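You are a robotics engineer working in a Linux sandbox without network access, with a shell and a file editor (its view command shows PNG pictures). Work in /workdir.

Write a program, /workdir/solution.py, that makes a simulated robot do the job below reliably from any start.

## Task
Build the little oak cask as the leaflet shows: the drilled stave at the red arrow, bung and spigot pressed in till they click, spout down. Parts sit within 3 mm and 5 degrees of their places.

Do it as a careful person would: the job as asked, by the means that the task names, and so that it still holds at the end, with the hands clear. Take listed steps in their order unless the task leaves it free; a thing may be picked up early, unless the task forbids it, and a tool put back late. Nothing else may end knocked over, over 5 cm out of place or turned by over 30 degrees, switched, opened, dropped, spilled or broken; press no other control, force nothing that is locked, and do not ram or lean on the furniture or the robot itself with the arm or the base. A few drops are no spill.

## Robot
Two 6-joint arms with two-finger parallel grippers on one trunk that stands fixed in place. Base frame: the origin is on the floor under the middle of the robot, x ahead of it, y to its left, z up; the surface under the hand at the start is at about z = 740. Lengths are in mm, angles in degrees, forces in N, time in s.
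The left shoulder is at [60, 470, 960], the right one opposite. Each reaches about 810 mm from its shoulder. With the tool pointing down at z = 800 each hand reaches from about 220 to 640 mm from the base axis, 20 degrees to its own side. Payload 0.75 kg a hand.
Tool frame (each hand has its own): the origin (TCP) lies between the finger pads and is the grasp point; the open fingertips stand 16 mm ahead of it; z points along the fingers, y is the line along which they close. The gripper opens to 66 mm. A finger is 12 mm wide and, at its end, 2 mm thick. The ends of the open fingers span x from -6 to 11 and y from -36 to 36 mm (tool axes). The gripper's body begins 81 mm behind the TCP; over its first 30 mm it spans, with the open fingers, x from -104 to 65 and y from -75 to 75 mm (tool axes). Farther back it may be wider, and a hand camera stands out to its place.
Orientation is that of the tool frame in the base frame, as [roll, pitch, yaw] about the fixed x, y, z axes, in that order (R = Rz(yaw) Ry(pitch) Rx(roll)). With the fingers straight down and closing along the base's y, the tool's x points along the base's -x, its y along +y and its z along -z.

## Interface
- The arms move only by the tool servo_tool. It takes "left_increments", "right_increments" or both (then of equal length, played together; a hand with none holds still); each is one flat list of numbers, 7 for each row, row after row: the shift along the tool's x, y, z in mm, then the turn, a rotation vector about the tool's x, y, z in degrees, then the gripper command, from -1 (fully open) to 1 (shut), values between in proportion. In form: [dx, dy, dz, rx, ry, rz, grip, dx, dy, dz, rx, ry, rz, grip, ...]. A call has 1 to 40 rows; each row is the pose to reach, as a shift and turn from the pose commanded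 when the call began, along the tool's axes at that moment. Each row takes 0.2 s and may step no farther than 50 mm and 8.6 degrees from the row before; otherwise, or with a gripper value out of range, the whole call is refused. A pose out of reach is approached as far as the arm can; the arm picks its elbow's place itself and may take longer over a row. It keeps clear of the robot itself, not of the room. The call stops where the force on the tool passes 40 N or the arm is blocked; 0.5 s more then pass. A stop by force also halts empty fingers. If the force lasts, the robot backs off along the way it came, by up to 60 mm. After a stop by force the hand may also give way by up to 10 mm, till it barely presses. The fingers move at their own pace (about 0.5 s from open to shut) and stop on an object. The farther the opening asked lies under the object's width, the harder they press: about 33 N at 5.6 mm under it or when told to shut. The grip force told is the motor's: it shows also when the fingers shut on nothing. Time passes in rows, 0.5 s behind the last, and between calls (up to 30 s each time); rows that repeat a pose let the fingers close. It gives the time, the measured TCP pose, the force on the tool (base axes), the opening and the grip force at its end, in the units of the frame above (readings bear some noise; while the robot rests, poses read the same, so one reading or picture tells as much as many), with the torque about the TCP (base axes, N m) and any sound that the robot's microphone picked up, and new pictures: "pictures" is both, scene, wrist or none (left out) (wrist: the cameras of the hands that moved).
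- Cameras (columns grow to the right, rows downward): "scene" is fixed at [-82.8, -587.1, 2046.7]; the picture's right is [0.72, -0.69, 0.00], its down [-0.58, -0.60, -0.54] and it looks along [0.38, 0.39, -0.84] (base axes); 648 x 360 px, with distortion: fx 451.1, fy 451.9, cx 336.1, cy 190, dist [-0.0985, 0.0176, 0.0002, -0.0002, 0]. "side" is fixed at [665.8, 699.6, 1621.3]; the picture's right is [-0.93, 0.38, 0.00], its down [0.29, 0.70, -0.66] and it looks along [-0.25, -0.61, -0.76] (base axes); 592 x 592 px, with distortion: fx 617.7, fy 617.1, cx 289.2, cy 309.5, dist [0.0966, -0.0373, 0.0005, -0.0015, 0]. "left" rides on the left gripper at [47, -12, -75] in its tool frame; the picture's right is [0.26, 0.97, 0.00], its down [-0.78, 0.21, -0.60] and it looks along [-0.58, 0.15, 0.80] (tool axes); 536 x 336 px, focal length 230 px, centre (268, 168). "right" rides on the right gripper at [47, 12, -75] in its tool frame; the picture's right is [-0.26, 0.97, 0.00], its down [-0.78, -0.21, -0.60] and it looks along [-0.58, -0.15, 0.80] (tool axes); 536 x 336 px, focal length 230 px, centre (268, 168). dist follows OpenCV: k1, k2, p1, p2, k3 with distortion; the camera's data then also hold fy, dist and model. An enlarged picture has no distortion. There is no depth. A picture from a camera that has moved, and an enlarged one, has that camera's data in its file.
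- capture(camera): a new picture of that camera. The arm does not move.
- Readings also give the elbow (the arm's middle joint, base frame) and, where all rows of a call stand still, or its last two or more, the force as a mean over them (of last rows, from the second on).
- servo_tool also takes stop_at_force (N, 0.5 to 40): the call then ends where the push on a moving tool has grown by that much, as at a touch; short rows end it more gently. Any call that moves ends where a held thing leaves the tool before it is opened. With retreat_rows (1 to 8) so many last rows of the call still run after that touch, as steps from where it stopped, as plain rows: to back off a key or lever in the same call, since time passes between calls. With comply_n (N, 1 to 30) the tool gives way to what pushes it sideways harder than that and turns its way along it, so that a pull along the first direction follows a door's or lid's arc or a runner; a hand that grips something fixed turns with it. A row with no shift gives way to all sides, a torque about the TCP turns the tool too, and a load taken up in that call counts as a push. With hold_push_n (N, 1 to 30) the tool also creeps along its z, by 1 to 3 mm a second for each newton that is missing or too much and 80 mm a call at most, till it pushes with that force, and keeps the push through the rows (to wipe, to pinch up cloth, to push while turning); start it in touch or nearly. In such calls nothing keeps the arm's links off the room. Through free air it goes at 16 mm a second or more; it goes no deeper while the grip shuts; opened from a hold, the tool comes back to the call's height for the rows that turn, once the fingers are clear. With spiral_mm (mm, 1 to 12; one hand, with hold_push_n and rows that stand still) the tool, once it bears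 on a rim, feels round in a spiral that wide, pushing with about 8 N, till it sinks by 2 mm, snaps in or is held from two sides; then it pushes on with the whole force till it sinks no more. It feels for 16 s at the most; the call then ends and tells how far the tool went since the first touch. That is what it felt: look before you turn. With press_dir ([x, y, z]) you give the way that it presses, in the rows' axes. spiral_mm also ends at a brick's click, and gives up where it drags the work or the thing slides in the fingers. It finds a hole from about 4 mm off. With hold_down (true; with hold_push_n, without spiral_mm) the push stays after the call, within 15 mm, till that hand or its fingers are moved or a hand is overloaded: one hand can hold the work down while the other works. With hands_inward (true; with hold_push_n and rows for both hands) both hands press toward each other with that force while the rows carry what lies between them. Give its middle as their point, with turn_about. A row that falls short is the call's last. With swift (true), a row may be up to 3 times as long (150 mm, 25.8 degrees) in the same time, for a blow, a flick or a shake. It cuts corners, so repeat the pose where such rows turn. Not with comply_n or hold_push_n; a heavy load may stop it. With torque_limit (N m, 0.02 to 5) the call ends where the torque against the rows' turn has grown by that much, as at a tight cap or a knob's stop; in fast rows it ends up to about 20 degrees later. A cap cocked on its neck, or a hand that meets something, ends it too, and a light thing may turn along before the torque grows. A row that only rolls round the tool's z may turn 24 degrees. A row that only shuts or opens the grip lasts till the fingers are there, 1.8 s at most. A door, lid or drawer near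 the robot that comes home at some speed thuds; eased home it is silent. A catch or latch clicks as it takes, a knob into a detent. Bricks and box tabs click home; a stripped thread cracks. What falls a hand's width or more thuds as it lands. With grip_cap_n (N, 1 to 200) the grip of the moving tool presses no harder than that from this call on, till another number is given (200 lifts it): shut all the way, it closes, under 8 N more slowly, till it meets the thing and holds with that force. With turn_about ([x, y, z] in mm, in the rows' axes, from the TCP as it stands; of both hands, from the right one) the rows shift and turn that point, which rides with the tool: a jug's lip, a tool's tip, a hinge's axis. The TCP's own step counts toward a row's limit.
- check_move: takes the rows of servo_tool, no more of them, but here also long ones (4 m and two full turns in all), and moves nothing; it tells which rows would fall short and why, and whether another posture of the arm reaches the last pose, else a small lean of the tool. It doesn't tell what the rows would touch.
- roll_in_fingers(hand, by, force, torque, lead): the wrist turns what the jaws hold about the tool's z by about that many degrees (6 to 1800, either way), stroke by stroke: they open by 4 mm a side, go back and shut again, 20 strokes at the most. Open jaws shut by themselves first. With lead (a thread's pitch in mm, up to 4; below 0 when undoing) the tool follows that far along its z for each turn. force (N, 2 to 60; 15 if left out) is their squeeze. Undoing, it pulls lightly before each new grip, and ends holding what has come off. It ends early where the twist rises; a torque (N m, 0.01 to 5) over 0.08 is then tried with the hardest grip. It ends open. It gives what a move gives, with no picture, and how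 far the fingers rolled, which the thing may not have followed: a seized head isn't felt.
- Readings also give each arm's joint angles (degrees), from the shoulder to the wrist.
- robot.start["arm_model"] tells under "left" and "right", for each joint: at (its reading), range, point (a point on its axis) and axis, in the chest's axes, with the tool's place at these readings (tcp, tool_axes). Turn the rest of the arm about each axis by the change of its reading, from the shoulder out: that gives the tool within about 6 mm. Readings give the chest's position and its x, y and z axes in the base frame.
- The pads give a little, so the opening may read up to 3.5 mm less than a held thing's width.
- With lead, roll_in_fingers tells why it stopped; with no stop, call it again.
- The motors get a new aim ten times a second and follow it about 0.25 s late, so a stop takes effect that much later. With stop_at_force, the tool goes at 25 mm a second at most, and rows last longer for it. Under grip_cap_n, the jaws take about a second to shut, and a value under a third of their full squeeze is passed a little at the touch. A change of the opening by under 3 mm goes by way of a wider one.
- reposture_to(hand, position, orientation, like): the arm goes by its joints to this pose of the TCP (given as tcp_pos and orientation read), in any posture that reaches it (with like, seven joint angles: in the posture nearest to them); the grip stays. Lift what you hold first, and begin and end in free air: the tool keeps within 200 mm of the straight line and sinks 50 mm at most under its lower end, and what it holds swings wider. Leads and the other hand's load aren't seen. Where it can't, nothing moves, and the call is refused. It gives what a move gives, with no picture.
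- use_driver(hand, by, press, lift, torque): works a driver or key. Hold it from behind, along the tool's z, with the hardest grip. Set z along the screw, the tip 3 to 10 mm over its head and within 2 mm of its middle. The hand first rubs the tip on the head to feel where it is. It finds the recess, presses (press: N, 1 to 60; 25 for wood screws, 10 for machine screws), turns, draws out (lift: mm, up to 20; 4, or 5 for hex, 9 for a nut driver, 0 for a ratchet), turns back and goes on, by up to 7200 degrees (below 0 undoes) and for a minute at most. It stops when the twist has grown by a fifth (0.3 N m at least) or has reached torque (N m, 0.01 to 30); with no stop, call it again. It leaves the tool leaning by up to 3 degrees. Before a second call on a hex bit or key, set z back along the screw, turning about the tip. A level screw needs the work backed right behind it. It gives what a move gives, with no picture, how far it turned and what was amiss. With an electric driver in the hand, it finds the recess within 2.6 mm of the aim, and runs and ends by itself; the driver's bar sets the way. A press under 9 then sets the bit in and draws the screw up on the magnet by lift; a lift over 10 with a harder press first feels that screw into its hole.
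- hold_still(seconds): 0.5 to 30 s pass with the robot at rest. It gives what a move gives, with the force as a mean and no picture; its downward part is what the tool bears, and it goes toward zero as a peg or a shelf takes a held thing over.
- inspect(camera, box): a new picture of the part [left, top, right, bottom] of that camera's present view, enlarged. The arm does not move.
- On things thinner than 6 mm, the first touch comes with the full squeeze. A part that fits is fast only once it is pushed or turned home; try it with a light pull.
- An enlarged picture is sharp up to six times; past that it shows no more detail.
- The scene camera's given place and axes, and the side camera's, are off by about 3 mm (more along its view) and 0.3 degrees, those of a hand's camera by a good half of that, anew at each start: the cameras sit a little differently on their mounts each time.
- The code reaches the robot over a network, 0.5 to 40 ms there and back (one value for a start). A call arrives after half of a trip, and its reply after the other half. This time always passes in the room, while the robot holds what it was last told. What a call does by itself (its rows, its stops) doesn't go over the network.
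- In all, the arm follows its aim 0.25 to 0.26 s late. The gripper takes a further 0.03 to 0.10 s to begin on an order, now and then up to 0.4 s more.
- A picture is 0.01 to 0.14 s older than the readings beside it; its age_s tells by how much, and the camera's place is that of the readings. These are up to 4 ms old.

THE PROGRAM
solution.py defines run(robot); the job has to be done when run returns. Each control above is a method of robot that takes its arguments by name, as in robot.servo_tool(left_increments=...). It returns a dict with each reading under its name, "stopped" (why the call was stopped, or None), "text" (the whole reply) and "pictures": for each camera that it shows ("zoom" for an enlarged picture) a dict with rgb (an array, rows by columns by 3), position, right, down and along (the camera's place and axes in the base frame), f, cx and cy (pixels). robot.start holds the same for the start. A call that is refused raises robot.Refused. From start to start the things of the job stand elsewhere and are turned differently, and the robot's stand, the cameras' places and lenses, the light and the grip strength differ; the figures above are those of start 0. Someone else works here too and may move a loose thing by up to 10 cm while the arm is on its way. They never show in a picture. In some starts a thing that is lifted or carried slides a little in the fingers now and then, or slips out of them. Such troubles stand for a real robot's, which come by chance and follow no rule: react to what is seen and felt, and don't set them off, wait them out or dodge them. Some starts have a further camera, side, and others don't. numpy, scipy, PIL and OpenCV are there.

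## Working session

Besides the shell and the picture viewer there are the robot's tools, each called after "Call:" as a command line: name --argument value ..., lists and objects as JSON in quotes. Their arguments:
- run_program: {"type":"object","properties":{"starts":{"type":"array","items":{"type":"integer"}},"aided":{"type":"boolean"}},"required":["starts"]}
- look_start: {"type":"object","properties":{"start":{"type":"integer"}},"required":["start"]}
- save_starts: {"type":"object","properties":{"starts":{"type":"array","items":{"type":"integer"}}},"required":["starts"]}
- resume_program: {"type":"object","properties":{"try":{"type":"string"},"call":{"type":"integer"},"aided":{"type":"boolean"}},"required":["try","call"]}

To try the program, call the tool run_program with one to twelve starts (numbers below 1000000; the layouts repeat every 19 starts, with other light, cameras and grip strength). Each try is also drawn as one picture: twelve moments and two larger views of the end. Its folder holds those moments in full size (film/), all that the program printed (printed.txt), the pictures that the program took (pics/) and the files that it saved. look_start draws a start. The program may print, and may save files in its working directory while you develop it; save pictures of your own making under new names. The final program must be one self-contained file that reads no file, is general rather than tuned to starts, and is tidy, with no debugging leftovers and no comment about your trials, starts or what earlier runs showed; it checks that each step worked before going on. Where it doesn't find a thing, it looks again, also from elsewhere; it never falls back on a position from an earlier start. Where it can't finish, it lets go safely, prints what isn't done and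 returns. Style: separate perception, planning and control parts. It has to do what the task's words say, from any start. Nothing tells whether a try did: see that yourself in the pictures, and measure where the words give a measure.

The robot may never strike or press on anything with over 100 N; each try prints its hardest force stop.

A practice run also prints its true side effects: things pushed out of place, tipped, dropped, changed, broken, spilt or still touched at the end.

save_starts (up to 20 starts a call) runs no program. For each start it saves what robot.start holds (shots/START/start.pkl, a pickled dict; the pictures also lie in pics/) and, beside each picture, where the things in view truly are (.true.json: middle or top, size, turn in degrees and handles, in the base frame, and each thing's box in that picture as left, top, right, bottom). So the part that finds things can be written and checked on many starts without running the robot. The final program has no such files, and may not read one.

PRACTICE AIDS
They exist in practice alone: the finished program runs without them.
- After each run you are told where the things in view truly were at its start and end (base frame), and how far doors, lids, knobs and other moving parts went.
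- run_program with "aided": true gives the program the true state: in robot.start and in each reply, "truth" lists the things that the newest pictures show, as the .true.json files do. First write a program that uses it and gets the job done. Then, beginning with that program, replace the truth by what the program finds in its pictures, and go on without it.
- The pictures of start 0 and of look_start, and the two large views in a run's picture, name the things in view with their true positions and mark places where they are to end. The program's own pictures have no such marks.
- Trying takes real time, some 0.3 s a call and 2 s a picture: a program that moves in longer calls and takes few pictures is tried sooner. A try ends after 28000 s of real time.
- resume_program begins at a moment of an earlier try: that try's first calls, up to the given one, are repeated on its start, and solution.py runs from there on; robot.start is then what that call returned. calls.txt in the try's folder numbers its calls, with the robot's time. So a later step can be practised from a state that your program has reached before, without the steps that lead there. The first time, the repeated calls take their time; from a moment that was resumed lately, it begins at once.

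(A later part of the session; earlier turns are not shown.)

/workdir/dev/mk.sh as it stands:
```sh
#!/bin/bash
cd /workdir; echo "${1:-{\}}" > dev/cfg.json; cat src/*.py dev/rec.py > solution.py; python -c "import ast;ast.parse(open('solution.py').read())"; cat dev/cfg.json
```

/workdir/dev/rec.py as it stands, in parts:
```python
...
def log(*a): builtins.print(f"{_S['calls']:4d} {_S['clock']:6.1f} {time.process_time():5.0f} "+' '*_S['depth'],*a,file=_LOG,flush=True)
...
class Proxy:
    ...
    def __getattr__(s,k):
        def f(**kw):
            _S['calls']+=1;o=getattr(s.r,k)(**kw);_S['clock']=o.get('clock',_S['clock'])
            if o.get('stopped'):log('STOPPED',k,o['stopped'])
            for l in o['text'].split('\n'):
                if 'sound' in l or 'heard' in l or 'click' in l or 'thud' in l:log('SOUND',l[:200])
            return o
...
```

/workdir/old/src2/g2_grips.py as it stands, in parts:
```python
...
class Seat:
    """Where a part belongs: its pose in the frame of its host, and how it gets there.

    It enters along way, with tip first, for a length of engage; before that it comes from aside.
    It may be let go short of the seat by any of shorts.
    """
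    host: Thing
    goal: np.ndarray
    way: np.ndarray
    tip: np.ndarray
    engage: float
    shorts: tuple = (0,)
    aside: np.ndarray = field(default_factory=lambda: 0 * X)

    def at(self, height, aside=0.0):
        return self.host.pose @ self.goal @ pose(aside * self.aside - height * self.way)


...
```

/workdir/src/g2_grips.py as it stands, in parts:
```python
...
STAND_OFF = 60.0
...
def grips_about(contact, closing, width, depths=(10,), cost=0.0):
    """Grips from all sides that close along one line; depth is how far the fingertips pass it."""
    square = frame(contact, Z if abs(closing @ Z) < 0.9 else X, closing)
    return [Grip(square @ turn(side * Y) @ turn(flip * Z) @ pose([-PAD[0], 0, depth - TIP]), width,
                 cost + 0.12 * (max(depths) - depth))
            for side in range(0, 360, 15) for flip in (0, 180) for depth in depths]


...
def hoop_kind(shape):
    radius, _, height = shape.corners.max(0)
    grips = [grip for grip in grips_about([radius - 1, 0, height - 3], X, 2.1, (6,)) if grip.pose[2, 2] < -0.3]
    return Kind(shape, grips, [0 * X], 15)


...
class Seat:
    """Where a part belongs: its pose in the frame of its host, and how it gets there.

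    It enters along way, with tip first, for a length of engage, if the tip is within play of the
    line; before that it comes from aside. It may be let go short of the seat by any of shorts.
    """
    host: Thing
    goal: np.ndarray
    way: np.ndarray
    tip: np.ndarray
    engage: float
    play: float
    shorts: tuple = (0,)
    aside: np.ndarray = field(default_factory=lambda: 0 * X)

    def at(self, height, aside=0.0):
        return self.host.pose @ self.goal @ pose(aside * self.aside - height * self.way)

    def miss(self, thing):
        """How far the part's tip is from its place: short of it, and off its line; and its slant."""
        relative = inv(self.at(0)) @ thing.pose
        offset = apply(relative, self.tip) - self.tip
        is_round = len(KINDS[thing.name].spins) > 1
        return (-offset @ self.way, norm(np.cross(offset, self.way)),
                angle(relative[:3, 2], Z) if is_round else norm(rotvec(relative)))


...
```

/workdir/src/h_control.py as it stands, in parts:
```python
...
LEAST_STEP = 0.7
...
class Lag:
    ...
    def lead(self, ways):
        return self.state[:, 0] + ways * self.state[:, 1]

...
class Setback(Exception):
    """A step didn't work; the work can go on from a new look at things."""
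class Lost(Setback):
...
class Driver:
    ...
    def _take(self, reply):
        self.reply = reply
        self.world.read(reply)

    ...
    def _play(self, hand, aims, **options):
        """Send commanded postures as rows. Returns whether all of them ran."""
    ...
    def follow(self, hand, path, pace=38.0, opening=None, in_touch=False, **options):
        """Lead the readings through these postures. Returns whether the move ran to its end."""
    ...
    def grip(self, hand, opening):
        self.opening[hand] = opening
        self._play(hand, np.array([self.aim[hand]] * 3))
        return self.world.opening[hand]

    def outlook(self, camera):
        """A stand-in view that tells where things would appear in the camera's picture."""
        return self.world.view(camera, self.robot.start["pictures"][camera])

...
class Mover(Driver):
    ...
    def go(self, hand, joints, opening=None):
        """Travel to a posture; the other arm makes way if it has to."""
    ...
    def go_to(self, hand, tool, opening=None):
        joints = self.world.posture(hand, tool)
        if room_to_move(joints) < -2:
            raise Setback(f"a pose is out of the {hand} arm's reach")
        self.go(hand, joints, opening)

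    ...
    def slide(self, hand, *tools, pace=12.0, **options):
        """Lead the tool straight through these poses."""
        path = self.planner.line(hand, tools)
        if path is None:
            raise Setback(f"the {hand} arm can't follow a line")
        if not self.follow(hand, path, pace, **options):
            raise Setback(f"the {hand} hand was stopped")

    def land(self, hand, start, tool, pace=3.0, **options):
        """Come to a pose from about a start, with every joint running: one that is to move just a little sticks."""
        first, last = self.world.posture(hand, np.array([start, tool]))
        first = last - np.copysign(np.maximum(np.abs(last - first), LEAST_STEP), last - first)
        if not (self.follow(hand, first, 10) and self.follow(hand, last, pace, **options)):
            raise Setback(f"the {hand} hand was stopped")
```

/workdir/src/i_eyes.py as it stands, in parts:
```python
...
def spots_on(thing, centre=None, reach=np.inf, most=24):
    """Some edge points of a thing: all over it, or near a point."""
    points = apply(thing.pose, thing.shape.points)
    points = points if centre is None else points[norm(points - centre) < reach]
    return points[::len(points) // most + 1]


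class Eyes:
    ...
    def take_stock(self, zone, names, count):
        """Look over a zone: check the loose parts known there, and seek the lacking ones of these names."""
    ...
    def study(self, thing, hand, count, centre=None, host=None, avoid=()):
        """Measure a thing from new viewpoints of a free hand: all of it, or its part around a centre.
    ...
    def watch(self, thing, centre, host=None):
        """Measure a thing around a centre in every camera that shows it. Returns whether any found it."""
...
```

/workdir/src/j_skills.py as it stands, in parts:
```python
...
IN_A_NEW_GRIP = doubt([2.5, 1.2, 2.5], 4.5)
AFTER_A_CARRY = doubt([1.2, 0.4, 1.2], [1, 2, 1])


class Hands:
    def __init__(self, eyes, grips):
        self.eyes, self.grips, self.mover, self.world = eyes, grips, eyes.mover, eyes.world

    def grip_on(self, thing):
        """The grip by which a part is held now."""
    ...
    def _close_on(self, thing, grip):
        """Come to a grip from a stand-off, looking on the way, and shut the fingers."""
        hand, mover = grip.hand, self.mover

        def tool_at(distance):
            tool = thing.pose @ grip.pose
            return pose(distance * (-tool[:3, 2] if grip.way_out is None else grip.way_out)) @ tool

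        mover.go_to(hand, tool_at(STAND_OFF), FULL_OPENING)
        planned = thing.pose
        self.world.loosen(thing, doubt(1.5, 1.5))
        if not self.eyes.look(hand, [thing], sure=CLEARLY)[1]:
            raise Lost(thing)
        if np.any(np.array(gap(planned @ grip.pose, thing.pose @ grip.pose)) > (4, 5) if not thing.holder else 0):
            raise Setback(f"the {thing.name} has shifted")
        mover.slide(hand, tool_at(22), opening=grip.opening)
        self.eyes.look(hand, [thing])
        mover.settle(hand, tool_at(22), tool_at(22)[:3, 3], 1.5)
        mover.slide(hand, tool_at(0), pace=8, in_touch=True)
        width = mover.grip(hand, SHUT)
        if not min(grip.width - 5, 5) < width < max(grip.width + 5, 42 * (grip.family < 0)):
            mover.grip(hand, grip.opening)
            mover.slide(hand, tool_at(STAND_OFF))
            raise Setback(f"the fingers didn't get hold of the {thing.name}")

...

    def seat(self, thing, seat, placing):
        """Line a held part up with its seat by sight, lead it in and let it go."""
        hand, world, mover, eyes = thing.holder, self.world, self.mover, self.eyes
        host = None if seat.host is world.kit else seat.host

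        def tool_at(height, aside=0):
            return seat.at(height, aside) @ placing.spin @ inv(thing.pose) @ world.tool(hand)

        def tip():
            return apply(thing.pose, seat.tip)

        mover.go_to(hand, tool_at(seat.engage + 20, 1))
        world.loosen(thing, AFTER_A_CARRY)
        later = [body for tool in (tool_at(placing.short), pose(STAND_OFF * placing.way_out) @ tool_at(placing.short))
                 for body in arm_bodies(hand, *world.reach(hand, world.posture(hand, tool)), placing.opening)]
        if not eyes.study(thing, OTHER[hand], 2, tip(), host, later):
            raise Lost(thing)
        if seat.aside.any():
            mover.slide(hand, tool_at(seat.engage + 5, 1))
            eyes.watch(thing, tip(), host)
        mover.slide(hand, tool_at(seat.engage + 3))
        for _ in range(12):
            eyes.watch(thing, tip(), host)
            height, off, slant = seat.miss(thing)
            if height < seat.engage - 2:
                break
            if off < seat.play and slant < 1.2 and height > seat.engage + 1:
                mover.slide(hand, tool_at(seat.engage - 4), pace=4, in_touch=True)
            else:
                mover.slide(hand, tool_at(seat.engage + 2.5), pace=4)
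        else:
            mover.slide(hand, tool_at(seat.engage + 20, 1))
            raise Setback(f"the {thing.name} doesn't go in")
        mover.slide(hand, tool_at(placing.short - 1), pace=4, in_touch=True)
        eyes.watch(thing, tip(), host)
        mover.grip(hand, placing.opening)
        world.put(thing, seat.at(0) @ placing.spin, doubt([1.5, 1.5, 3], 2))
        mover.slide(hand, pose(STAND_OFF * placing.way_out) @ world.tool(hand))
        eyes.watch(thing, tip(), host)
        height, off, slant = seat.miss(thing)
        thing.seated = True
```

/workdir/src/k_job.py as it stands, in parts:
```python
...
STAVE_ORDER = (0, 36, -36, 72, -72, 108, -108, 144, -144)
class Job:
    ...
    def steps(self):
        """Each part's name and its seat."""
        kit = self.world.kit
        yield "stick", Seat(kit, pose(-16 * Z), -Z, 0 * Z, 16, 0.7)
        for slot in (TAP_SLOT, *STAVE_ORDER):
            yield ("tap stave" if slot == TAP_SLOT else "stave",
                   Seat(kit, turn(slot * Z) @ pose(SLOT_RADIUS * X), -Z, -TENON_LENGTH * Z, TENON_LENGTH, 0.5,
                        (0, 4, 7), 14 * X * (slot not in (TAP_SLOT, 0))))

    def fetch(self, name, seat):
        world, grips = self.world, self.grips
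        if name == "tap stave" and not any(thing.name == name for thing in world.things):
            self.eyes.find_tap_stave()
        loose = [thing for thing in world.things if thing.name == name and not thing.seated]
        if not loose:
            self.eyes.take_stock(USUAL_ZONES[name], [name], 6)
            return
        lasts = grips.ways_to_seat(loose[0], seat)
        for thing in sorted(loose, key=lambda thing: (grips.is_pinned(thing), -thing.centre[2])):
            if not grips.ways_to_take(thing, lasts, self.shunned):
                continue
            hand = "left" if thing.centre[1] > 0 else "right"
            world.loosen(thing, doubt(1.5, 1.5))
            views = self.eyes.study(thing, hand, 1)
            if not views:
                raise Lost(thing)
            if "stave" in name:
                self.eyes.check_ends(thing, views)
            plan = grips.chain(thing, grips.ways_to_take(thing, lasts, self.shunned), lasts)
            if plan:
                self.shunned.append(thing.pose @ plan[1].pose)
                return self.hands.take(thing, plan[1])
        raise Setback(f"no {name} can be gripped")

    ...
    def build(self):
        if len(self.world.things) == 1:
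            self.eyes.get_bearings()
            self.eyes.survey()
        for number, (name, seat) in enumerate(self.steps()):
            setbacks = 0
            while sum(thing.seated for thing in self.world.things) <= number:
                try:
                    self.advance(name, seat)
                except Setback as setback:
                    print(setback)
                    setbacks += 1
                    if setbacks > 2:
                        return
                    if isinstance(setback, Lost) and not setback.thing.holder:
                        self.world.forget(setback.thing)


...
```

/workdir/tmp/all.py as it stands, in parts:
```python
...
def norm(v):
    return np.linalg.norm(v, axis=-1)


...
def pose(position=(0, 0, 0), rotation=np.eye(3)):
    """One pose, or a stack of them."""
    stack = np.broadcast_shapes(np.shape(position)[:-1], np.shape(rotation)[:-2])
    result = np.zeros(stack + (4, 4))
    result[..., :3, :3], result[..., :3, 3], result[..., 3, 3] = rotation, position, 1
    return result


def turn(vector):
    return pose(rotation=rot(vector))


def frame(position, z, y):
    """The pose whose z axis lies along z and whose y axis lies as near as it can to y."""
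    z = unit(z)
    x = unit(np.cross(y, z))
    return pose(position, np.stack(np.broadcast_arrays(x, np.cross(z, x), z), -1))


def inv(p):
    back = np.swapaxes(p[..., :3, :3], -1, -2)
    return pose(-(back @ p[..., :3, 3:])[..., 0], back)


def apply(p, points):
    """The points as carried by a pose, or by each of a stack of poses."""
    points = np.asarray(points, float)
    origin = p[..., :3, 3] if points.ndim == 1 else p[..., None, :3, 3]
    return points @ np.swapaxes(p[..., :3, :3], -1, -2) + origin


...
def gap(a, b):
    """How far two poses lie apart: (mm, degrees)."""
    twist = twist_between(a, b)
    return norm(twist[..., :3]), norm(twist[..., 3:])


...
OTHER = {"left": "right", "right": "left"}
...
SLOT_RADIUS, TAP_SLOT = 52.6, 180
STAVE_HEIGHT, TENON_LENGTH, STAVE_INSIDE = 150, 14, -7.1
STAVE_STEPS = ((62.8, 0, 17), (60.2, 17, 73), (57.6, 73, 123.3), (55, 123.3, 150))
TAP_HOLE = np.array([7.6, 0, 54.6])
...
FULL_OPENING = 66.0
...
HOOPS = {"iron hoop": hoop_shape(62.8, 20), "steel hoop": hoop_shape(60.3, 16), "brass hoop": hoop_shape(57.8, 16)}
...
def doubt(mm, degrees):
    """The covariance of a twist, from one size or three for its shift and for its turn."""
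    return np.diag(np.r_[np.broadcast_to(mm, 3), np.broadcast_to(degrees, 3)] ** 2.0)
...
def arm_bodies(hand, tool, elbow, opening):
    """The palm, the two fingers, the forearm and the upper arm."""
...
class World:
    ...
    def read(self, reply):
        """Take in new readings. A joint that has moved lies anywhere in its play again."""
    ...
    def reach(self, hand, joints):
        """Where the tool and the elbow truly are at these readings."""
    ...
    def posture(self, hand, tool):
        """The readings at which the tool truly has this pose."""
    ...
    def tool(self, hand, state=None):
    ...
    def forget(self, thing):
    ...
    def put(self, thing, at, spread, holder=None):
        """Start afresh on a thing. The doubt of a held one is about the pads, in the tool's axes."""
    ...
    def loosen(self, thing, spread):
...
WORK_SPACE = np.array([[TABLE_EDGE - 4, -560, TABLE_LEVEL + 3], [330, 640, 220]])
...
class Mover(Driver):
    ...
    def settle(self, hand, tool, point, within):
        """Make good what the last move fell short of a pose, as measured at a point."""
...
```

View /workdir/start0/pics/000_side.png

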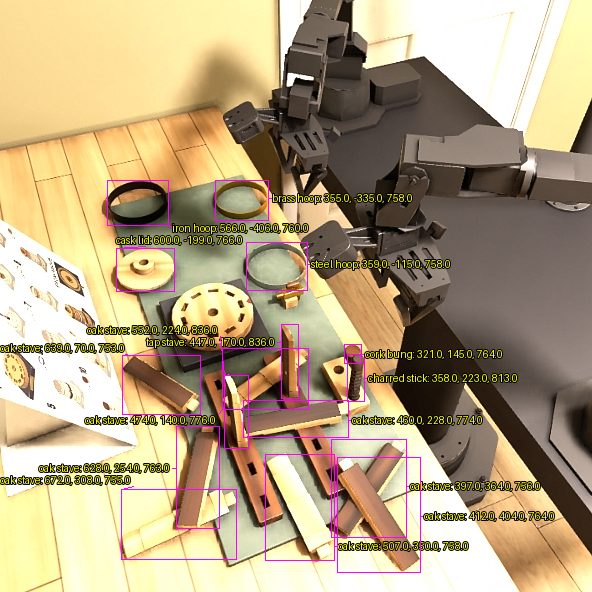

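```bash
cd /workdir && cp -r src old/src3 && python - <<'EOF'
import re
def sub(f,a,b,n=1):
    s=open(f).read();assert s.count(a)>=1,(f,a);open(f,'w').write(s.replace(a,b) if n==0 else s.replace(a,b,n))
# --- control
sub('src/h_control.py','''    def land(self, hand, start, tool, pace=3.0, **options):
        """Come to a pose from about a start, with every joint running: one that is to move just a little sticks."""
        first, last = self.world.posture(hand, np.array([start, tool]))
        first = last - np.copysign(np.maximum(np.abs(last - first), LEAST_STEP), last - first)
        if not (self.follow(hand, first, 10) and self.follow(hand, last, pace, **options)):
            raise Setback(f"the {hand} hand was stopped")
''','''    def land(self, hand, start, *tools, pace=4.0, **options):
        """Come to these poses from about a start, with every joint running: one that is to move just a little sticks."""
        first, *path = self.world.posture(hand, np.array([start, *tools]))
        first = path[0] - np.copysign(np.maximum(np.abs(path[0] - first), LEAST_STEP), path[0] - first)
        if not (self.follow(hand, first, 10) and self.follow(hand, path, pace, **options)):
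            raise Setback(f"the {hand} hand was stopped")
''')
sub('src/h_control.py','''    def outlook(self, camera):''','''    def ease(self, hand):
        """Take the strain off an arm that has pressed on something."""
        self._play(hand, np.linspace(self.aim[hand], self.world.joints[hand] + self.lag[hand].lead(0), 4)[1:])

    def push(self, hand, way, force):
        """Press with a force along a direction of the base frame. Returns whether something clicked."""
        row = [0] * 6 + [1 - 2 * self.opening[hand] / FULL_OPENING]
        self._take(self.robot.servo_tool(**{hand + "_increments": row * 12}, hold_push_n=force,
                                         press_dir=(way @ self.world.tool(hand)[:3, :3]).tolist()))
        self.aim[hand], self.aim_is_known[hand] = self.world.joints[hand], False
        return "click" in self.reply["text"]

    def outlook(self, camera):''')
# --- seat
sub('src/g2_grips.py','''    It enters along way, with tip first, for a length of engage, if the tip is within play of the
    line; before that it comes from aside. It may be let go short of the seat by any of shorts.
    """
    host: Thing
    goal: np.ndarray
    way: np.ndarray
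    tip: np.ndarray
    engage: float
    play: float
    shorts: tuple = (0,)
    aside: np.ndarray = field(default_factory=lambda: 0 * X)
''','''    It enters along way, with tip first, for a length of engage; before that it comes from aside.
    It may be let go short of the seat by any of shorts.
    """
    host: Thing
    goal: np.ndarray
    way: np.ndarray
    tip: np.ndarray
    engage: float
    shorts: tuple = (0,)
    aside: np.ndarray = field(default_factory=lambda: 0 * X)
    clicks: bool = False
''')
sub('src/g2_grips.py','''grips_about([radius - 1, 0, height - 3], X, 2.1, (6,))''','''grips_about([radius - 1, 0, height - 4], X, 2.1, (6,))''')
sub('src/i_eyes.py','''    points = points if centre is None else points[norm(points - centre) < reach]
''','''    if centre is not None:
        away = norm(points - centre)
        points = points[away < max(reach, away.min() + 15)]
''')
s=open('src/j_skills.py').read()
s=s.replace('''        mover.settle(hand, tool_at(22), tool_at(22)[:3, 3], 1.5)
''','''        if gap(tool_at(22), self.world.tool(hand))[0] > 2.5:
            mover.land(hand, tool_at(40), tool_at(22))
''')
s=s[:s.index('    def seat(self')]+'''    def seat(self, thing, seat, placing):
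        """Line a held part up with its seat by sight, lead it in and let it go."""
        hand, world, mover, eyes = thing.holder, self.world, self.mover, self.eyes
        host = None if seat.host is world.kit else seat.host

        def tool_at(height, aside=0):
            return seat.at(height, aside) @ placing.spin @ inv(thing.pose) @ world.tool(hand)

        def height():
            eyes.watch(thing, apply(thing.pose, seat.tip), host)
            return seat.miss(thing)[0]

        mover.go_to(hand, tool_at(seat.engage + 20, 1))
        world.loosen(thing, AFTER_A_CARRY)
        later = [body for tool in (tool_at(placing.short), pose(STAND_OFF * placing.way_out) @ tool_at(placing.short))
                 for body in arm_bodies(hand, *world.reach(hand, world.posture(hand, tool)), placing.opening)]
        if not eyes.study(thing, OTHER[hand], 2, apply(thing.pose, seat.tip), host, later):
            raise Lost(thing)
        mover.land(hand, tool_at(seat.engage + 20, 1), tool_at(seat.engage + 6, 0.4))
        height()
        for attempt in range(8):
            stray = pose(np.cross(seat.at(0)[:3, :3] @ seat.way, self.random.normal(size=3)) * 0.6 * (attempt > 2))
            mover.land(hand, tool_at(seat.engage + 13, 1), stray @ tool_at(seat.engage + 2),
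                       stray @ tool_at(max(seat.engage - 7, placing.short - 1)), in_touch=True)
            world.loosen(thing, AFTER_A_TOUCH)
            if height() < seat.engage - 3:
                break
            mover.slide(hand, tool_at(seat.engage + 6), pace=6, in_touch=True)
        else:
            mover.slide(hand, tool_at(seat.engage + 20, 1))
            raise Setback(f"the {thing.name} doesn't go in")
        mover.slide(hand, tool_at(placing.short - 1), pace=4, in_touch=True)
        if seat.clicks:
            height()
            for force in (12, 20, 28):
                if mover.push(hand, seat.at(0)[:3, :3] @ seat.way, force):
                    break
        else:
            mover.ease(hand)
        height()
        mover.grip(hand, placing.opening)
        world.put(thing, seat.at(0) @ placing.spin, doubt([1.5, 1.5, 3], 2))
        mover.slide(hand, pose(STAND_OFF * placing.way_out) @ world.tool(hand))
        height()
        thing.seated = True
'''
s=s.replace('''AFTER_A_CARRY = doubt([1.2, 0.4, 1.2], [1, 2, 1])
''','''AFTER_A_CARRY = doubt([1.2, 0.4, 1.2], [1, 2, 1])
AFTER_A_TOUCH = doubt([0.4, 0.2, 0.4], [0.3, 0.6, 0.3])
''').replace('''eyes, grips, eyes.mover, eyes.world
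''','''eyes, grips, eyes.mover, eyes.world
        self.random = np.random.default_rng(4)
''')
open('src/j_skills.py','w').write(s)
s=open('src/k_job.py').read()
a=s.index('        yield "stick"');b=s.index('    def fetch')
s=s[:a]+'''        yield "stick", Seat(kit, pose(-15 * Z), -Z, 0 * Z, 15)
        for slot in (TAP_SLOT, *STAVE_ORDER):
            yield ("tap stave" if slot == TAP_SLOT else "stave",
                   Seat(kit, turn(slot * Z) @ pose(SLOT_RADIUS * X), -Z, -TENON_LENGTH * Z, TENON_LENGTH,
                        (0, 4, 7), 14 * X * (slot not in (TAP_SLOT, 0))))
        for name, (_, _, ledge) in zip(HOOPS, STAVE_STEPS):
            drop = STAVE_HEIGHT - ledge
            yield name, Seat(kit, pose(ledge * Z), -Z, 0 * Z, drop, tuple(drop - np.array([14, 11, 8, 6, 4.5])))
        yield "lid", Seat(kit, pose(STAVE_HEIGHT * Z), -Z, -8 * Z, 8)
        yield "bung", Seat(self.named("lid"), pose(23 * Z), -Z, -15 * Z, 15, clicks=True)
        yield "spigot", Seat(self.named("tap stave"), pose(TAP_HOLE) @ turn(180 * Z), X, 13 * X, 13, clicks=True)

    def named(self, name):
        return next((thing for thing in self.world.things if thing.name == name), None)

'''+s[b:]
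s=s.replace('''                    if isinstance(setback, Lost) and not setback.thing.holder:
                        self.world.forget(setback.thing)
''','''                    self.recover(setback)

    def recover(self, setback):
        world = self.world
        lost = [setback.thing] if isinstance(setback, Lost) and not setback.thing.holder else []
        for thing in [thing for thing in world.things if thing.holder]:
            if world.opening[thing.holder] < 4 and thing.name not in HOOPS:
                lost.append(thing)
        for thing in lost:
            place = apply(inv(world.kit.pose), thing.centre)[:2]
            world.forget(thing)
            self.eyes.take_stock(np.clip(place + [[-150], [150]], *WORK_SPACE[:, :2]), [thing.name], 5)
''').replace('setbacks > 2','setbacks > 5')
open('src/k_job.py','w').write(s)
sub('dev/rec.py',"""            for l in o['text'].split('\\n'):""","""            if 'hold_push_n' in kw:log('PUSH',o['text'].replace('\\n',' ; ')[:900])
            for l in o['text'].split('\\n'):""")
EOF
cat > dev/lg.sh <<'EOF'
#!/bin/bash
# brief log of a run
grep -E "== CK|PRINT|miss|grip |take |pass_on|STOPPED|SOUND|PUSH|Traceback|Error|File |END|recover|press|lay_down|drag|forget" $1/log.txt | cut -c1-${2:-170}
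EOF
chmod +x dev/lg.sh; dev/mk.sh '{}'
```

```text
{}
```

Call:
run_program --starts '[0,1,2,3]'

```text
start 0: the program ran to its end; ended at 1124 s after 574 calls; force stops 0; side effects: cask stave is still touched; picture: runs/017_start0/film.png
truly, at the start (base frame, mm): tap stave middle [447.0, 170.0, 836.0], turned -90.0 degrees; oak stave middle [474.0, 140.0, 776.0], turned -72.0 degrees; oak stave middle [507.0, 350.0, 758.0], turned -176.0 degrees; oak stave middle [672.0, 308.0, 755.0], turned -89.0 degrees; oak stave middle [552.0, 224.0, 836.0], turned -90.0 degrees; oak stave middle [628.0, 254.0, 763.0], turned 154.0 degrees; oak stave middle [639.0, 70.0, 753.0], turned 31.0 degrees; oak stave middle [397.0, 364.0, 756.0], turned 121.0 degrees; oak stave middle [412.0, 404.0, 764.0], turned -169.0 degrees; oak stave middle [460.0, 228.0, 774.0], turned 80.0 degrees; iron hoop middle [566.0, -406.0, 760.0], turned 19.0 degrees; steel hoop middle [359.0, -115.0, 758.0], turned 96.0 degrees; brass hoop middle [355.0, -335.0, 758.0], turned -30.0 degrees; charred stick middle [358.0, 223.0, 813.0], turned -90.0 degrees; cask lid middle [600.0, -199.0, 766.0], turned -16.0 degrees; cork bung middle [321.0, 145.0, 764.0], turned -43.0 degrees
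truly, at the end (base frame, mm): tap stave middle [465.0, -20.0, 858.0], turned -89.0 degrees; oak stave middle [562.0, 11.0, 858.0], turned 127.0 degrees; oak stave middle [507.0, 350.0, 758.0], turned -176.0 degrees; oak stave middle [673.0, 308.0, 755.0], turned -89.0 degrees; oak stave middle [572.0, -21.0, 858.0], turned 90.0 degrees; oak stave middle [629.0, 254.0, 762.0], turned 153.0 degrees; oak stave middle [639.0, 70.0, 753.0], turned 30.0 degrees; oak stave middle [397.0, 364.0, 756.0], turned 121.0 degrees; oak stave middle [411.0, 407.0, 764.0], turned -169.0 degrees; oak stave middle [348.0, 159.0, 913.0], turned 92.0 degrees; iron hoop middle [566.0, -406.0, 760.0], turned 19.0 degrees; steel hoop middle [359.0, -115.0, 758.0], turned 96.0 degrees; brass hoop middle [355.0, -335.0, 758.0], turned -30.0 degrees; charred stick middle [518.0, -21.0, 835.0], turned -37.0 degrees; cask lid middle [600.0, -199.0, 766.0], turned -16.0 degrees; cork bung middle [321.0, 145.0, 764.0], turned -43.0 degrees
seated 4 cpu 298

start 1: the program ran to its end; ended at 277 s after 84 calls; force stops 0; side effects: cask stick is still touched; picture: runs/017_start1/film.png
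truly, at the start (base frame, mm): tap stave middle [497.0, 220.0, 836.0], turned -90.0 degrees; oak stave middle [547.0, 223.0, 771.0], turned 178.0 degrees; oak stave middle [577.0, 464.0, 768.0], turned 139.0 degrees; oak stave middle [733.0, 326.0, 762.0], turned -88.0 degrees; oak stave middle [602.0, 274.0, 836.0], turned -90.0 degrees; oak stave middle [663.0, 299.0, 760.0], turned -141.0 degrees; oak stave middle [675.0, 240.0, 766.0], turned 164.0 degrees; oak stave middle [471.0, 536.0, 749.0], turned -5.0 degrees; oak stave middle [611.0, 449.0, 756.0], turned -79.0 degrees; oak stave middle [549.0, 243.0, 756.0], turned -168.0 degrees; iron hoop middle [601.0, -386.0, 759.0], turned 52.0 degrees; steel hoop middle [403.0, -165.0, 758.0], turned -122.0 degrees; brass hoop middle [426.0, -365.0, 758.0], turned 6.0 degrees; charred stick middle [408.0, 273.0, 813.0], turned -90.0 degrees; cask lid middle [592.0, -197.0, 766.0], turned -59.0 degrees; cork bung middle [445.0, 217.0, 764.0], turned -34.0 degrees
truly, at the end (base frame, mm): tap stave middle [497.0, 220.0, 836.0], turned -90.0 degrees; oak stave middle [547.0, 223.0, 771.0], turned 178.0 degrees; oak stave middle [577.0, 464.0, 768.0], turned 139.0 degrees; oak stave middle [733.0, 326.0, 762.0], turned -88.0 degrees; oak stave middle [602.0, 274.0, 836.0], turned -90.0 degrees; oak stave middle [663.0, 299.0, 760.0], turned -141.0 degrees; oak stave middle [675.0, 240.0, 766.0], turned 164.0 degrees; oak stave middle [471.0, 536.0, 749.0], turned -5.0 degrees; oak stave middle [611.0, 449.0, 756.0], turned -79.0 degrees; oak stave middle [549.0, 243.0, 756.0], turned -168.0 degrees; iron hoop middle [601.0, -386.0, 759.0], turned 52.0 degrees; steel hoop middle [403.0, -165.0, 758.0], turned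 -122.0 degrees; brass hoop middle [426.0, -365.0, 758.0], turned 6.0 degrees; charred stick middle [575.0, 42.0, 901.0], turned -115.0 degrees; cask lid middle [592.0, -197.0, 766.0], turned -59.0 degrees; cork bung middle [445.0, 217.0, 764.0], turned -34.0 degrees
seated 0 cpu 106

start 2: the program ran to its end; ended at 1160 s after 547 calls; force stops 0; side effects: cask stave is still touched; picture: runs/017_start2/film.png
truly, at the start (base frame, mm): tap stave middle [447.0, 220.0, 836.0], turned -90.0 degrees; oak stave middle [401.0, 135.0, 756.0], turned -176.0 degrees; oak stave middle [614.0, 399.0, 768.0], turned -82.0 degrees; oak stave middle [606.0, 324.0, 756.0], turned -174.0 degrees; oak stave middle [500.0, 279.0, 756.0], turned 11.0 degrees; oak stave middle [667.0, 259.0, 755.0], turned -45.0 degrees; oak stave middle [637.0, 111.0, 757.0], turned -151.0 degrees; oak stave middle [446.0, 529.0, 749.0], turned 6.0 degrees; oak stave middle [447.0, 328.0, 836.0], turned -90.0 degrees; oak stave middle [352.0, 379.0, 758.0], turned 32.0 degrees; iron hoop middle [640.0, -321.0, 758.0], turned -70.0 degrees; steel hoop middle [401.0, -150.0, 758.0], turned -90.0 degrees; brass hoop middle [369.0, -300.0, 758.0], turned -13.0 degrees; charred stick middle [358.0, 273.0, 813.0], turned -90.0 degrees; cask lid middle [551.0, -145.0, 766.0], turned -90.0 degrees; cork bung middle [298.0, 231.0, 754.0], turned 41.0 degrees
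truly, at the end (base frame, mm): tap stave middle [465.0, 30.0, 858.0], turned -90.0 degrees; oak stave middle [401.0, 135.0, 756.0], turned -176.0 degrees; oak stave middle [561.0, 61.0, 858.0], turned 126.0 degrees; oak stave middle [606.0, 324.0, 756.0], turned -174.0 degrees; oak stave middle [500.0, 278.0, 756.0], turned 11.0 degrees; oak stave middle [667.0, 259.0, 755.0], turned -45.0 degrees; oak stave middle [326.0, 58.0, 932.0], turned 139.0 degrees; oak stave middle [446.0, 529.0, 749.0], turned 6.0 degrees; oak stave middle [572.0, 31.0, 858.0], turned 90.0 degrees; oak stave middle [561.0, -1.0, 858.0], turned 53.0 degrees; iron hoop middle [640.0, -322.0, 758.0], turned -69.0 degrees; steel hoop middle [401.0, -150.0, 758.0], turned -90.0 degrees; brass hoop middle [369.0, -300.0, 758.0], turned -13.0 degrees; charred stick middle [519.0, 30.0, 835.0], turned 124.0 degrees; cask lid middle [551.0, -145.0, 766.0], turned -90.0 degrees; cork bung middle [298.0, 231.0, 754.0], turned 41.0 degrees
seated 5 cpu 281

start 3: the program ran to its end; ended at 552 s after 207 calls; force stops 1, the hardest at 40 N; side effects: cask stave is still touched; picture: runs/017_start3/film.png
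truly, at the start (base frame, mm): tap stave middle [447.0, 120.0, 836.0], turned -90.0 degrees; oak stave middle [445.0, 21.0, 766.0], turned -88.0 degrees; oak stave middle [600.0, 325.0, 756.0], turned 38.0 degrees; oak stave middle [552.0, 228.0, 836.0], turned -90.0 degrees; oak stave middle [490.0, 257.0, 756.0], turned -172.0 degrees; oak stave middle [500.0, 198.0, 773.0], turned -169.0 degrees; oak stave middle [645.0, 87.0, 789.0], turned 103.0 degrees; oak stave middle [405.0, 393.0, 746.0], turned 117.0 degrees; oak stave middle [403.0, 349.0, 754.0], turned 118.0 degrees; oak stave middle [447.0, 174.0, 836.0], turned -90.0 degrees; iron hoop middle [548.0, -435.0, 760.0], turned 79.0 degrees; steel hoop middle [359.0, -235.0, 758.0], turned 86.0 degrees; brass hoop middle [340.0, -442.0, 756.0], turned -22.0 degrees; charred stick middle [358.0, 173.0, 813.0], turned -90.0 degrees; cask lid middle [554.0, -257.0, 766.0], turned -176.0 degrees; cork bung middle [358.0, 117.0, 771.0], turned -90.0 degrees
truly, at the end (base frame, mm): tap stave middle [465.0, -70.0, 858.0], turned -90.0 degrees; oak stave middle [445.0, 21.0, 766.0], turned -88.0 degrees; oak stave middle [600.0, 325.0, 756.0], turned 38.0 degrees; oak stave middle [552.0, 228.0, 836.0], turned -90.0 degrees; oak stave middle [490.0, 257.0, 756.0], turned -172.0 degrees; oak stave middle [500.0, 198.0, 773.0], turned -169.0 degrees; oak stave middle [645.0, 87.0, 789.0], turned 103.0 degrees; oak stave middle [405.0, 393.0, 746.0], turned 117.0 degrees; oak stave middle [403.0, 349.0, 754.0], turned 118.0 degrees; oak stave middle [573.0, -69.0, 891.0], turned 90.0 degrees; iron hoop middle [548.0, -435.0, 760.0], turned 79.0 degrees; steel hoop middle [359.0, -235.0, 758.0], turned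 86.0 degrees; brass hoop middle [340.0, -442.0, 756.0], turned -22.0 degrees; charred stick middle [519.0, -70.0, 835.0], turned -105.0 degrees; cask lid middle [554.0, -257.0, 766.0], turned -176.0 degrees; cork bung middle [358.0, 117.0, 771.0], turned -90.0 degrees
seated 2 cpu 167
```

```bash
cd /workdir; for s in 1 3; do echo "--- $s"; dev/lg.sh runs/017_start$s | grep -v "grip " ; done
```

```text
--- 1
  58  194.2    77  == CK stick S(-180) seated 0
  61  201.5    80  take stick@[-162.  243.   26.] G(left,w17,o35,c0.0,f89,p[ -3.   0. 107.],y[ 0. -1.  0.],z[ 0.97  0.   -0.26])
  72  221.2    83  == CK stick S(-180) seated 0
  73  231.0    88  PRINT the stick isn't where it was
  73  231.0    88  recover .
  73  231.0    88  == CK stick S(-180) seated 0
  75  240.8    93  PRINT the right arm was stopped on its way
  75  240.8    93  recover .
  75  240.8    93  == CK stick S(-180) seated 0
  79  257.6    98  PRINT the right arm was stopped on its way
  79  257.6    98  recover .
  79  257.6    98  == CK stick S(-180) seated 0
  80  264.5    99  PRINT the left arm was stopped on its way
  80  264.5    99  recover .
  80  264.5    99  == CK stick S(-180) seated 0
  83  267.9   106  PRINT the stick isn't where it was
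  83  267.9   106  recover .
  83  267.9   106  == CK stick S(-180) seated 0
  84  277.2   106  PRINT the left arm was stopped on its way
  84  277.2   106  END 246 MB
--- 3
  58  201.3    77  == CK stick S(-180) seated 0
  61  208.9    80  take stick@[-162.  243.   25.] G(left,w17,o35,c0.0,f90,p[ -3.   0. 108.],y[0. 1. 0.],z[ 0.87  0.   -0.5 ])
  71  226.7    82  == CK stick S(-180) seated 0
  84  255.7    88   miss [21.33  1.56  0.62] tip [ 1.31  0.84 21.33] rot [  0.59  -0.21 -36.34] sd [0.25 0.32 0.4 ]
  88  260.7    89   miss [7.8  0.47 0.08] tip [-0.43  0.19  7.8 ] rot [ -0.07   0.04 -35.91] sd [0.33 0.47 0.68]
  92  264.7    90   miss [1.6  1.02 0.45] tip [-0.03 -1.02  1.6 ] rot [ -0.45   0.11 -34.7 ] sd [0.33 0.49 0.65]
  96  269.2    91   miss [1.27 1.36 0.59] tip [-0.25 -1.34  1.27] rot [ -0.47   0.36 -33.24] sd [0.35 0.49 0.76]
  96  269.2    91  == CK tap stave S(180) seated 1
 105  293.3   103  take tap stave@[-70. 191.  47.] G(left,w9,o28,c0.0,f281,p[ -2.   0. 135.],y[1. 0. 0.],z[ 0.    0.71 -0.71])
 117  323.0   106  == CK tap stave S(180) seated 1
 129  356.4   119   miss [17.95  3.86  1.  ] tip [-3.03 -2.4  17.95] rot [-0.33 -0.16  0.93] sd [0.16 0.22 0.24]
 134  361.4   121   miss [6.47 0.6  0.33] tip [-0.08 -0.59  6.47] rot [-0.01 -0.3   0.14] sd [0.16 0.23 0.23]
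 139  366.2   123   miss [2.43 0.94 0.23] tip [-0.92  0.21  2.43] rot [ 0.02 -0.16  0.17] sd [0.16 0.21 0.23]
 144  371.4   125   miss [0.99 1.07 0.18] tip [-1.03  0.3   0.99] rot [ 0.11 -0.13 -0.05] sd [0.15 0.26 0.31]
 144  371.4   125  == CK stave S(0) seated 2
 150  398.2   143  take stave@[-71. 245.  48.] G(right,w16,o34,c1.2,f-1,p[ -0.   7. 125.],y[ 0.98 -0.13 -0.13],z[-0.17 -0.92 -0.36])
 160  423.3   146  == CK stave S(0) seated 2
 160  423.3   147  pass_on stave@[-76. 246.  47.] G(left,w15,o66,c0.0,f17,p[ 0.  0. 30.],y[1. 0. 0.],z[0.   0.87 0.5 ]) .
 161  427.0   147   STOPPED servo_tool stopped in row 5 (right hand): the force on the tool passed its limit at 40 N (the readings are from after the stop); the commanded
 161  427.0   147  PRINT the right arm was stopped on its way
 161  427.0   147  recover .
 161  427.0   147  == CK stave S(0) seated 2
 161  427.0   148  pass_on stave@[-81. 208.  54.] G(left,w15,o66,c0.0,f17,p[ 0.  0. 30.],y[1. 0. 0.],z[0.   0.87 0.5 ]) .
 166  441.4   149  PRINT the stave isn't where it was
 166  441.4   149  recover .
 166  441.4   149  == CK stave S(0) seated 2
 166  441.4   151  pass_on stave@[-201.  -50.  154.] G(left,w15,o66,c0.0,f56,p[ 0.  0. 58.],y[-1.  0.  0.],z[ 0.   -0.5   0.87]) .
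 179  467.7   155  == CK stave S(0) seated 2
 179  467.7   156  pass_on stave@[-199.  -26.   78.] G(right,w9,o66,c0.0,f286,p[ -2.   0. 135.],y[-1. -0. -0.],z[ 0.    0.97 -0.26]) .
 190  491.4   160  == CK stave S(0) seated 2
 195  517.7   163  PRINT the left arm was stopped on its way
 195  517.7   163  recover .
 195  517.7   163  == CK stave S(0) seated 2
 203  541.3   166  PRINT the left arm was stopped on its way
 203  541.3   166  recover .
 203  541.3   166  == CK stave S(0) seated 2
 205  548.2   167  PRINT the left arm was stopped on its way
 205  548.2   167  recover .
 205  548.2   167  == CK stave S(0) seated 2
 207  552.1   167  PRINT the left arm was stopped on its way
 207  552.1   167  END 226 MB
```

```bash
cd /workdir && for s in 0; do echo "--- $s"; dev/lg.sh runs/017_start$s 150 | grep -v "grip " | sed 's/ sd .*//' ; done
```

```text
--- 0
  61  208.0    61  == CK stick S(-180) seated 0
  64  216.7    64  take stick@[-160.  242.   26.] G(left,w17,o35,c0.0,f92,p[  1.   2. 108.],y[ 0.87 -0.5   0.  ],z[-0.35 -0.61 -0.71])
  72  230.7    67  == CK stick S(-180) seated 0
  84  252.2    72   miss [18.68  2.25  0.35] tip [-1.86  1.27 18.68] rot [ 0.38  0.08 91.67]
  89  257.3    73   miss [17.    4.47  0.53] tip [ 3.15 -3.17 17.  ] rot [-0.59  0.06 94.02]
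  95  263.9    74   miss [12.82  1.65  0.06] tip [ 1.14 -1.18 12.82] rot [-0.02 -0.06 93.93]
 101  270.1    76   miss [12.33  1.64  0.18] tip [ 0.19 -1.63 12.33] rot [-0.1   0.17 93.5 ]
 107  276.2    77   miss [12.63  2.16  0.43] tip [ 2.13 -0.36 12.63] rot [-0.48 -0.06 92.15]
 113  282.7    78   miss [13.79  1.83  0.88] tip [ 1.48 -1.06 13.79] rot [-0.61  0.77 92.59]
 119  289.1    80   miss [13.32  2.7   0.67] tip [ 2.7   0.08 13.32] rot [-0.28 -0.69 92.47]
 125  295.5    81   miss [16.1   1.99  0.62] tip [ 1.7   1.04 16.1 ] rot [-0.48 -0.5  91.68]
 131  301.3    83   miss [16.35  3.48  0.74] tip [ 2.77 -2.1  16.35] rot [-0.66 -0.5  91.69]
 133  305.6    83  PRINT the stick doesn't go in
 133  305.6    83  recover .
 133  305.6    83  == CK stick S(-180) seated 0
 148  339.6    93   miss [13.72  0.19  3.12] tip [ 0.19 -0.   13.72] rot [ 1.37  2.92 50.88]
 153  344.6    94   miss [19.88  3.68  0.73] tip [ 2.33 -2.85 19.88] rot [-0.76  0.09 59.96]
 159  350.4    96   miss [12.99  1.22  0.38] tip [ 0.57 -1.08 12.99] rot [-0.35  0.19 59.24]
 165  357.2    97   miss [15.4   2.73  0.49] tip [ 1.5  -2.28 15.4 ] rot [-0.51 -0.05 59.48]
 171  363.5    99   miss [15.72  2.85  0.23] tip [ 0.38 -2.82 15.72] rot [-0.24  0.02 59.31]
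 177  370.2   101   miss [16.48  4.23  0.66] tip [ 2.94 -3.04 16.48] rot [-0.65 -0.22 59.31]
 183  377.0   102   miss [14.24  1.76  0.22] tip [ 0.86 -1.53 14.24] rot [-0.16  0.16 59.53]
 189  382.7   104   miss [13.09  0.68  0.21] tip [ 0.4  -0.55 13.09] rot [-0.2  -0.07 59.27]
 195  389.1   105   miss [15.41  2.46  0.52] tip [-0.14 -2.46 15.41] rot [-0.47 -0.28 59.2 ]
 197  393.1   105  PRINT the stick doesn't go in
 197  393.1   105  recover .
 197  393.1   105  == CK stick S(-180) seated 0
 209  422.6   109   miss [23.87  2.06  0.69] tip [ 2.04  0.3  23.87] rot [-0.54 -0.48 60.19]
 213  427.3   111   miss [14.58  1.58  0.6 ] tip [ 0.46 -1.51 14.58] rot [-0.62 -0.07 60.52]
 219  433.6   113   miss [9.04 0.18 0.17] tip [-0.15 -0.09  9.04] rot [ 0.16  0.08 60.19]
 222  437.8   113   miss [1.55 2.7  0.62] tip [-2.57 -0.83  1.55] rot [ 0.44  0.47 60.16]
 226  443.0   115   miss [-0.04  0.61  0.31] tip [ 0.01 -0.61 -0.04] rot [ 0.07  0.32 60.81]
 226  443.0   115  == CK tap stave S(180) seated 1
 235  471.1   129  take tap stave@[-70. 191.  48.] G(left,w12,o30,c0.0,f145,p[-1.  0. 86.],y[-1. -0. -0.],z[ 0.    0.87 -0.5 ])
 243  485.9   131  == CK tap stave S(180) seated 1
 254  510.0   135   miss [21.34  1.02  0.31] tip [ 0.01 -1.02 21.34] rot [-0.14  0.27  0.05]
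 258  514.5   136   miss [12.89  1.16  0.5 ] tip [-0.62  0.98 12.89] rot [ 0.04 -0.15  0.47]
 263  520.3   137   miss [15.22  4.69  1.2 ] tip [-2.32  4.08 15.22] rot [1.01 0.44 0.47]
 268  526.3   138   miss [14.37  2.27  0.46] tip [-0.87  2.1  14.37] rot [ 0.05 -0.17  0.42]
 272  532.2   138   miss [13.61  2.7   0.44] tip [-2.15  1.64 13.61] rot [0.25 0.26 0.25]
 277  537.8   139   miss [13.67  2.85  0.35] tip [-2.4   1.54 13.67] rot [ 0.29 -0.02  0.21]
 281  543.9   139   miss [12.62  1.45  0.56] tip [-1.21  0.81 12.62] rot [0.26 0.26 0.42]
 286  549.3   140   miss [12.77  1.64  0.47] tip [-1.5   0.67 12.77] rot [-0.22 -0.2   0.36]
 291  555.2   141   miss [13.6   2.91  0.78] tip [-2.45  1.56 13.6 ] rot [0.49 0.52 0.31]
 293  558.7   141  PRINT the tap stave doesn't go in
 293  558.7   141  recover .
 293  558.7   141  == CK tap stave S(180) seated 1
 304  574.7   144   miss [19.34  0.83  0.33] tip [ 0.21 -0.8  19.34] rot [-0.1   0.27  0.15]
 308  579.6   145   miss [7.49 0.8  0.59] tip [-0.76 -0.24  7.49] rot [0.17 0.31 0.47]
 312  582.5   146   miss [2.36 1.39 0.14] tip [-1.37  0.25  2.36] rot [-0.    0.12  0.07]
 316  586.7   146   miss [0.89 1.13 0.85] tip [-1.13 -0.1   0.89] rot [-0.19  0.12  0.82]
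 316  586.7   146  == CK stave S(0) seated 2
 319  594.2   151  take stave@[ 36. 243.  47.] G(left,w9,o28,c0.0,f279,p[ -2.   0. 135.],y[-1. -0. -0.],z[ 0.    0.26 -0.97])
 327  608.3   154  == CK stave S(0) seated 2
 327  608.3   155  pass_on stave@[ 35. 244.  72.] G(right,w15,o66,c0.0,f80,p[ 0.  0. 58.],y[-1.  0. -0.],z[0.   0.87 0.5 ]) .
 340  634.1   158  == CK stave S(0) seated 2
 340  634.1   159  pass_on stave@[-128.  160.  106.] G(left,w9,o66,c0.9,f267,p[ -2.   0. 135.],y[1. 0. 0.],z[ 0.   -0.97 -0.26]) .
 353  660.5   161  == CK stave S(0) seated 2
 364  683.1   169   miss [13.34  0.42  0.59] tip [-0.32  0.26 13.34] rot [0.44 0.35 0.2 ]
 368  687.7   170   miss [15.02  6.75  0.87] tip [-5.13 -4.39 15.02] rot [-0.42  0.69 -0.31]
 373  693.6   171   miss [1.85 0.8  0.54] tip [-0.71  0.36  1.85] rot [0.36 0.17 0.36]
 377  696.7   171   miss [1.4  0.91 0.25] tip [ 0.9  -0.06  1.4 ] rot [ 0.07 -0.06  0.23]
 381  701.5   172   miss [1.54 0.26 0.35] tip [ 0.13 -0.23  1.54] rot [ 0.25 -0.07  0.24]
 381  701.5   172  == CK stave S(36) seated 3
 384  708.9   180  take stave@[-43. 160. -13.] G(right,w39,o57,c1.8,f-1,p[9. 1. 7.],y[ 0.08 -0.99 -0.1 ],z[-0.57 -0.13  0.81])
 395  731.8   185  == CK stave S(36) seated 3
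 395  731.8   186  pass_on stave@[-43. 158.   8.] G(left,w12,o66,c0.0,f199,p[ -1.   0. 110.],y[-1. -0.  0.],z[ 0.   -0.97 -0.26]) .
 406  760.0   190  == CK stave S(36) seated 3
 416  788.6   198   miss [21.3   4.28  0.47] tip [ 4.16  1.   21.3 ] rot [0.11 0.25 0.37]
 419  793.0   199   miss [7.41 1.09 0.34] tip [-0.45 -1.    7.41] rot [-0.22  0.17 -0.19]
 422  796.0   200   miss [1.48 1.27 0.64] tip [-0.74 -1.03  1.48] rot [-0.43  0.44  0.15]
 425  800.4   200   miss [3.59 1.72 1.28] tip [1.17 1.26 3.59] rot [ 1.02 -0.73 -0.25]
 425  800.4   200  == CK stave S(-36) seated 4
 428  809.1   207  take stave@[-59. 248. -14.] G(left,w37,o55,c0.4,f-1,p[ 1.  0. 18.],y[ 0.02 -1.    0.03],z[0.64 0.04 0.77])
 436  828.1   209  == CK stave S(-36) seated 4
 436  828.1   211  pass_on stave@[-59. 249.  16.] G(right,w12,o66,c0.0,f215,p[ -1.   0. 110.],y[-1. -0. -0.],z[ 0.    0.71 -0.71]) .
 451  864.8   214  == CK stave S(-36) seated 4
 451  864.8   216  pass_on stave@[-64. 144. 114.] G(left,w15,o66,c0.0,f6,p[ 0.  0. 30.],y[1. 0. 0.],z[ 0.   -0.87 -0.5 ]) .
 463  896.0   222  == CK stave S(-36) seated 4
 463  896.0   223  pass_on stave@[-179. -104.  106.] G(right,w12,o66,c0.0,f146,p[-1.  0. 86.],y[1. 0. 0.],z[ 0.    0.97 -0.26]) .
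 476  923.2   227  == CK stave S(-36) seated 4
 476  923.2   229  pass_on stave@[-164.  183.  136.] G(left,w9,o66,c0.0,f268,p[ -2.   0. 135.],y[-1. -0.  0.],z[ 0.   -0.97 -0.26]) .
 489  948.3   232  == CK stave S(-36) seated 4
 489  948.3   233  pass_on stave@[-162.  176.  133.] G(right,w15,o66,c0.0,f73,p[ 0.  0. 58.],y[1. 0. 0.],z[ 0.    0.97 -0.26]) .
 502  967.9   236  == CK stave S(-36) seated 4
 502  967.9   239  pass_on stave@[-164.  178.  135.] G(left,w12,o66,c0.0,f203,p[ -1.   0. 110.],y[-1. -0.  0.],z[ 0.   -0.71 -0.71]) .
 515  989.2   242  == CK stave S(-36) seated 4
 515  989.2   243  pass_on stave@[-164.  179.  128.] G(right,w15,o66,c0.0,f73,p[ 0.  0. 58.],y[1. 0. 0.],z[ 0.    0.97 -0.26]) .
 526 1004.7   246  == CK stave S(-36) seated 4
 526 1004.7   248  pass_on stave@[-166.  179.  137.] G(left,w9,o66,c0.0,f273,p[ -2.   0. 135.],y[-1. -0.  0.],z[ 0.   -0.5  -0.87]) .
 538 1036.0   252  == CK stave S(-36) seated 4
 538 1036.0   253  pass_on stave@[-94. -55. 111.] G(right,w15,o66,c0.0,f73,p[ 0.  0. 58.],y[1. 0. 0.],z[ 0.    0.97 -0.26]) .
 549 1051.6   257  == CK stave S(-36) seated 4
 549 1051.6   259  pass_on stave@[-93. -48. 109.] G(left,w9,o66,c0.0,f272,p[ -2.   0. 135.],y[-1. -0.  0.],z[ 0.   -0.71 -0.71]) .
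 561 1081.1   262  == CK stave S(-36) seated 4
 561 1081.1   263  pass_on stave@[-128. -131.   93.] G(right,w15,o66,c0.0,f73,p[ 0.  0. 58.],y[1. 0. 0.],z[ 0.    0.97 -0.26]) .
 573 1110.7   267  == CK stave S(-36) seated 4
 573 1110.7   268  pass_on stave@[ -35. -122.  103.] G(left,w12,o66,c0.0,f201,p[ -1.   0. 110.],y[-1. -0.  0.],z[ 0.   -0.87 -0.5 ]) .
 574 1124.0   272  PRINT the right arm was stopped on its way
 574 1124.0   272  recover .
 574 1124.0   272  == CK stave S(-36) seated 4
 574 1124.0   274  pass_on stave@[-170.  179.  125.] G(left,w12,o66,c0.0,f205,p[ -1.   0. 110.],y[-1. -0.  0.],z[ 0.   -0.5  -0.87]) .
 574 1124.0   277  PRINT no way for the left arm
 574 1124.0   277  recover .
 574 1124.0   277  == CK stave S(-36) seated 4
 574 1124.0   279  pass_on stave@[-170.  179.  125.] G(left,w9,o66,c0.0,f271,p[ -2.   0. 135.],y[1. 0. 0.],z[ 0.   -0.71 -0.71]) .
 574 1124.0   282  PRINT no way for the left arm
 574 1124.0   282  recover .
 574 1124.0   282  == CK stave S(-36) seated 4
 574 1124.0   284  pass_on stave@[-170.  179.  125.] G(left,w9,o66,c0.0,f272,p[ -2.   0. 135.],y[-1. -0.  0.],z[ 0.   -0.71 -0.71]) .
 574 1124.0   288  PRINT no way for the left arm
 574 1124.0   288  recover .
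 574 1124.0   288  == CK stave S(-36) seated 4
 574 1124.0   290  pass_on stave@[-170.  179.  125.] G(left,w9,o66,c0.0,f272,p[ -2.   0. 135.],y[-1. -0.  0.],z[ 0.   -0.71 -0.71]) .
 574 1124.0   293  PRINT no way for the left arm
 574 1124.0   293  recover .
 574 1124.0   293  == CK stave S(-36) seated 4
 574 1124.0   295  pass_on stave@[-170.  179.  125.] G(left,w12,o66,c0.0,f204,p[ -1.   0. 110.],y[1. 0. 0.],z[ 0.   -0.5  -0.87]) .
 574 1124.0   298  PRINT no way for the left arm
 574 1124.0   298  END 227 MB
```

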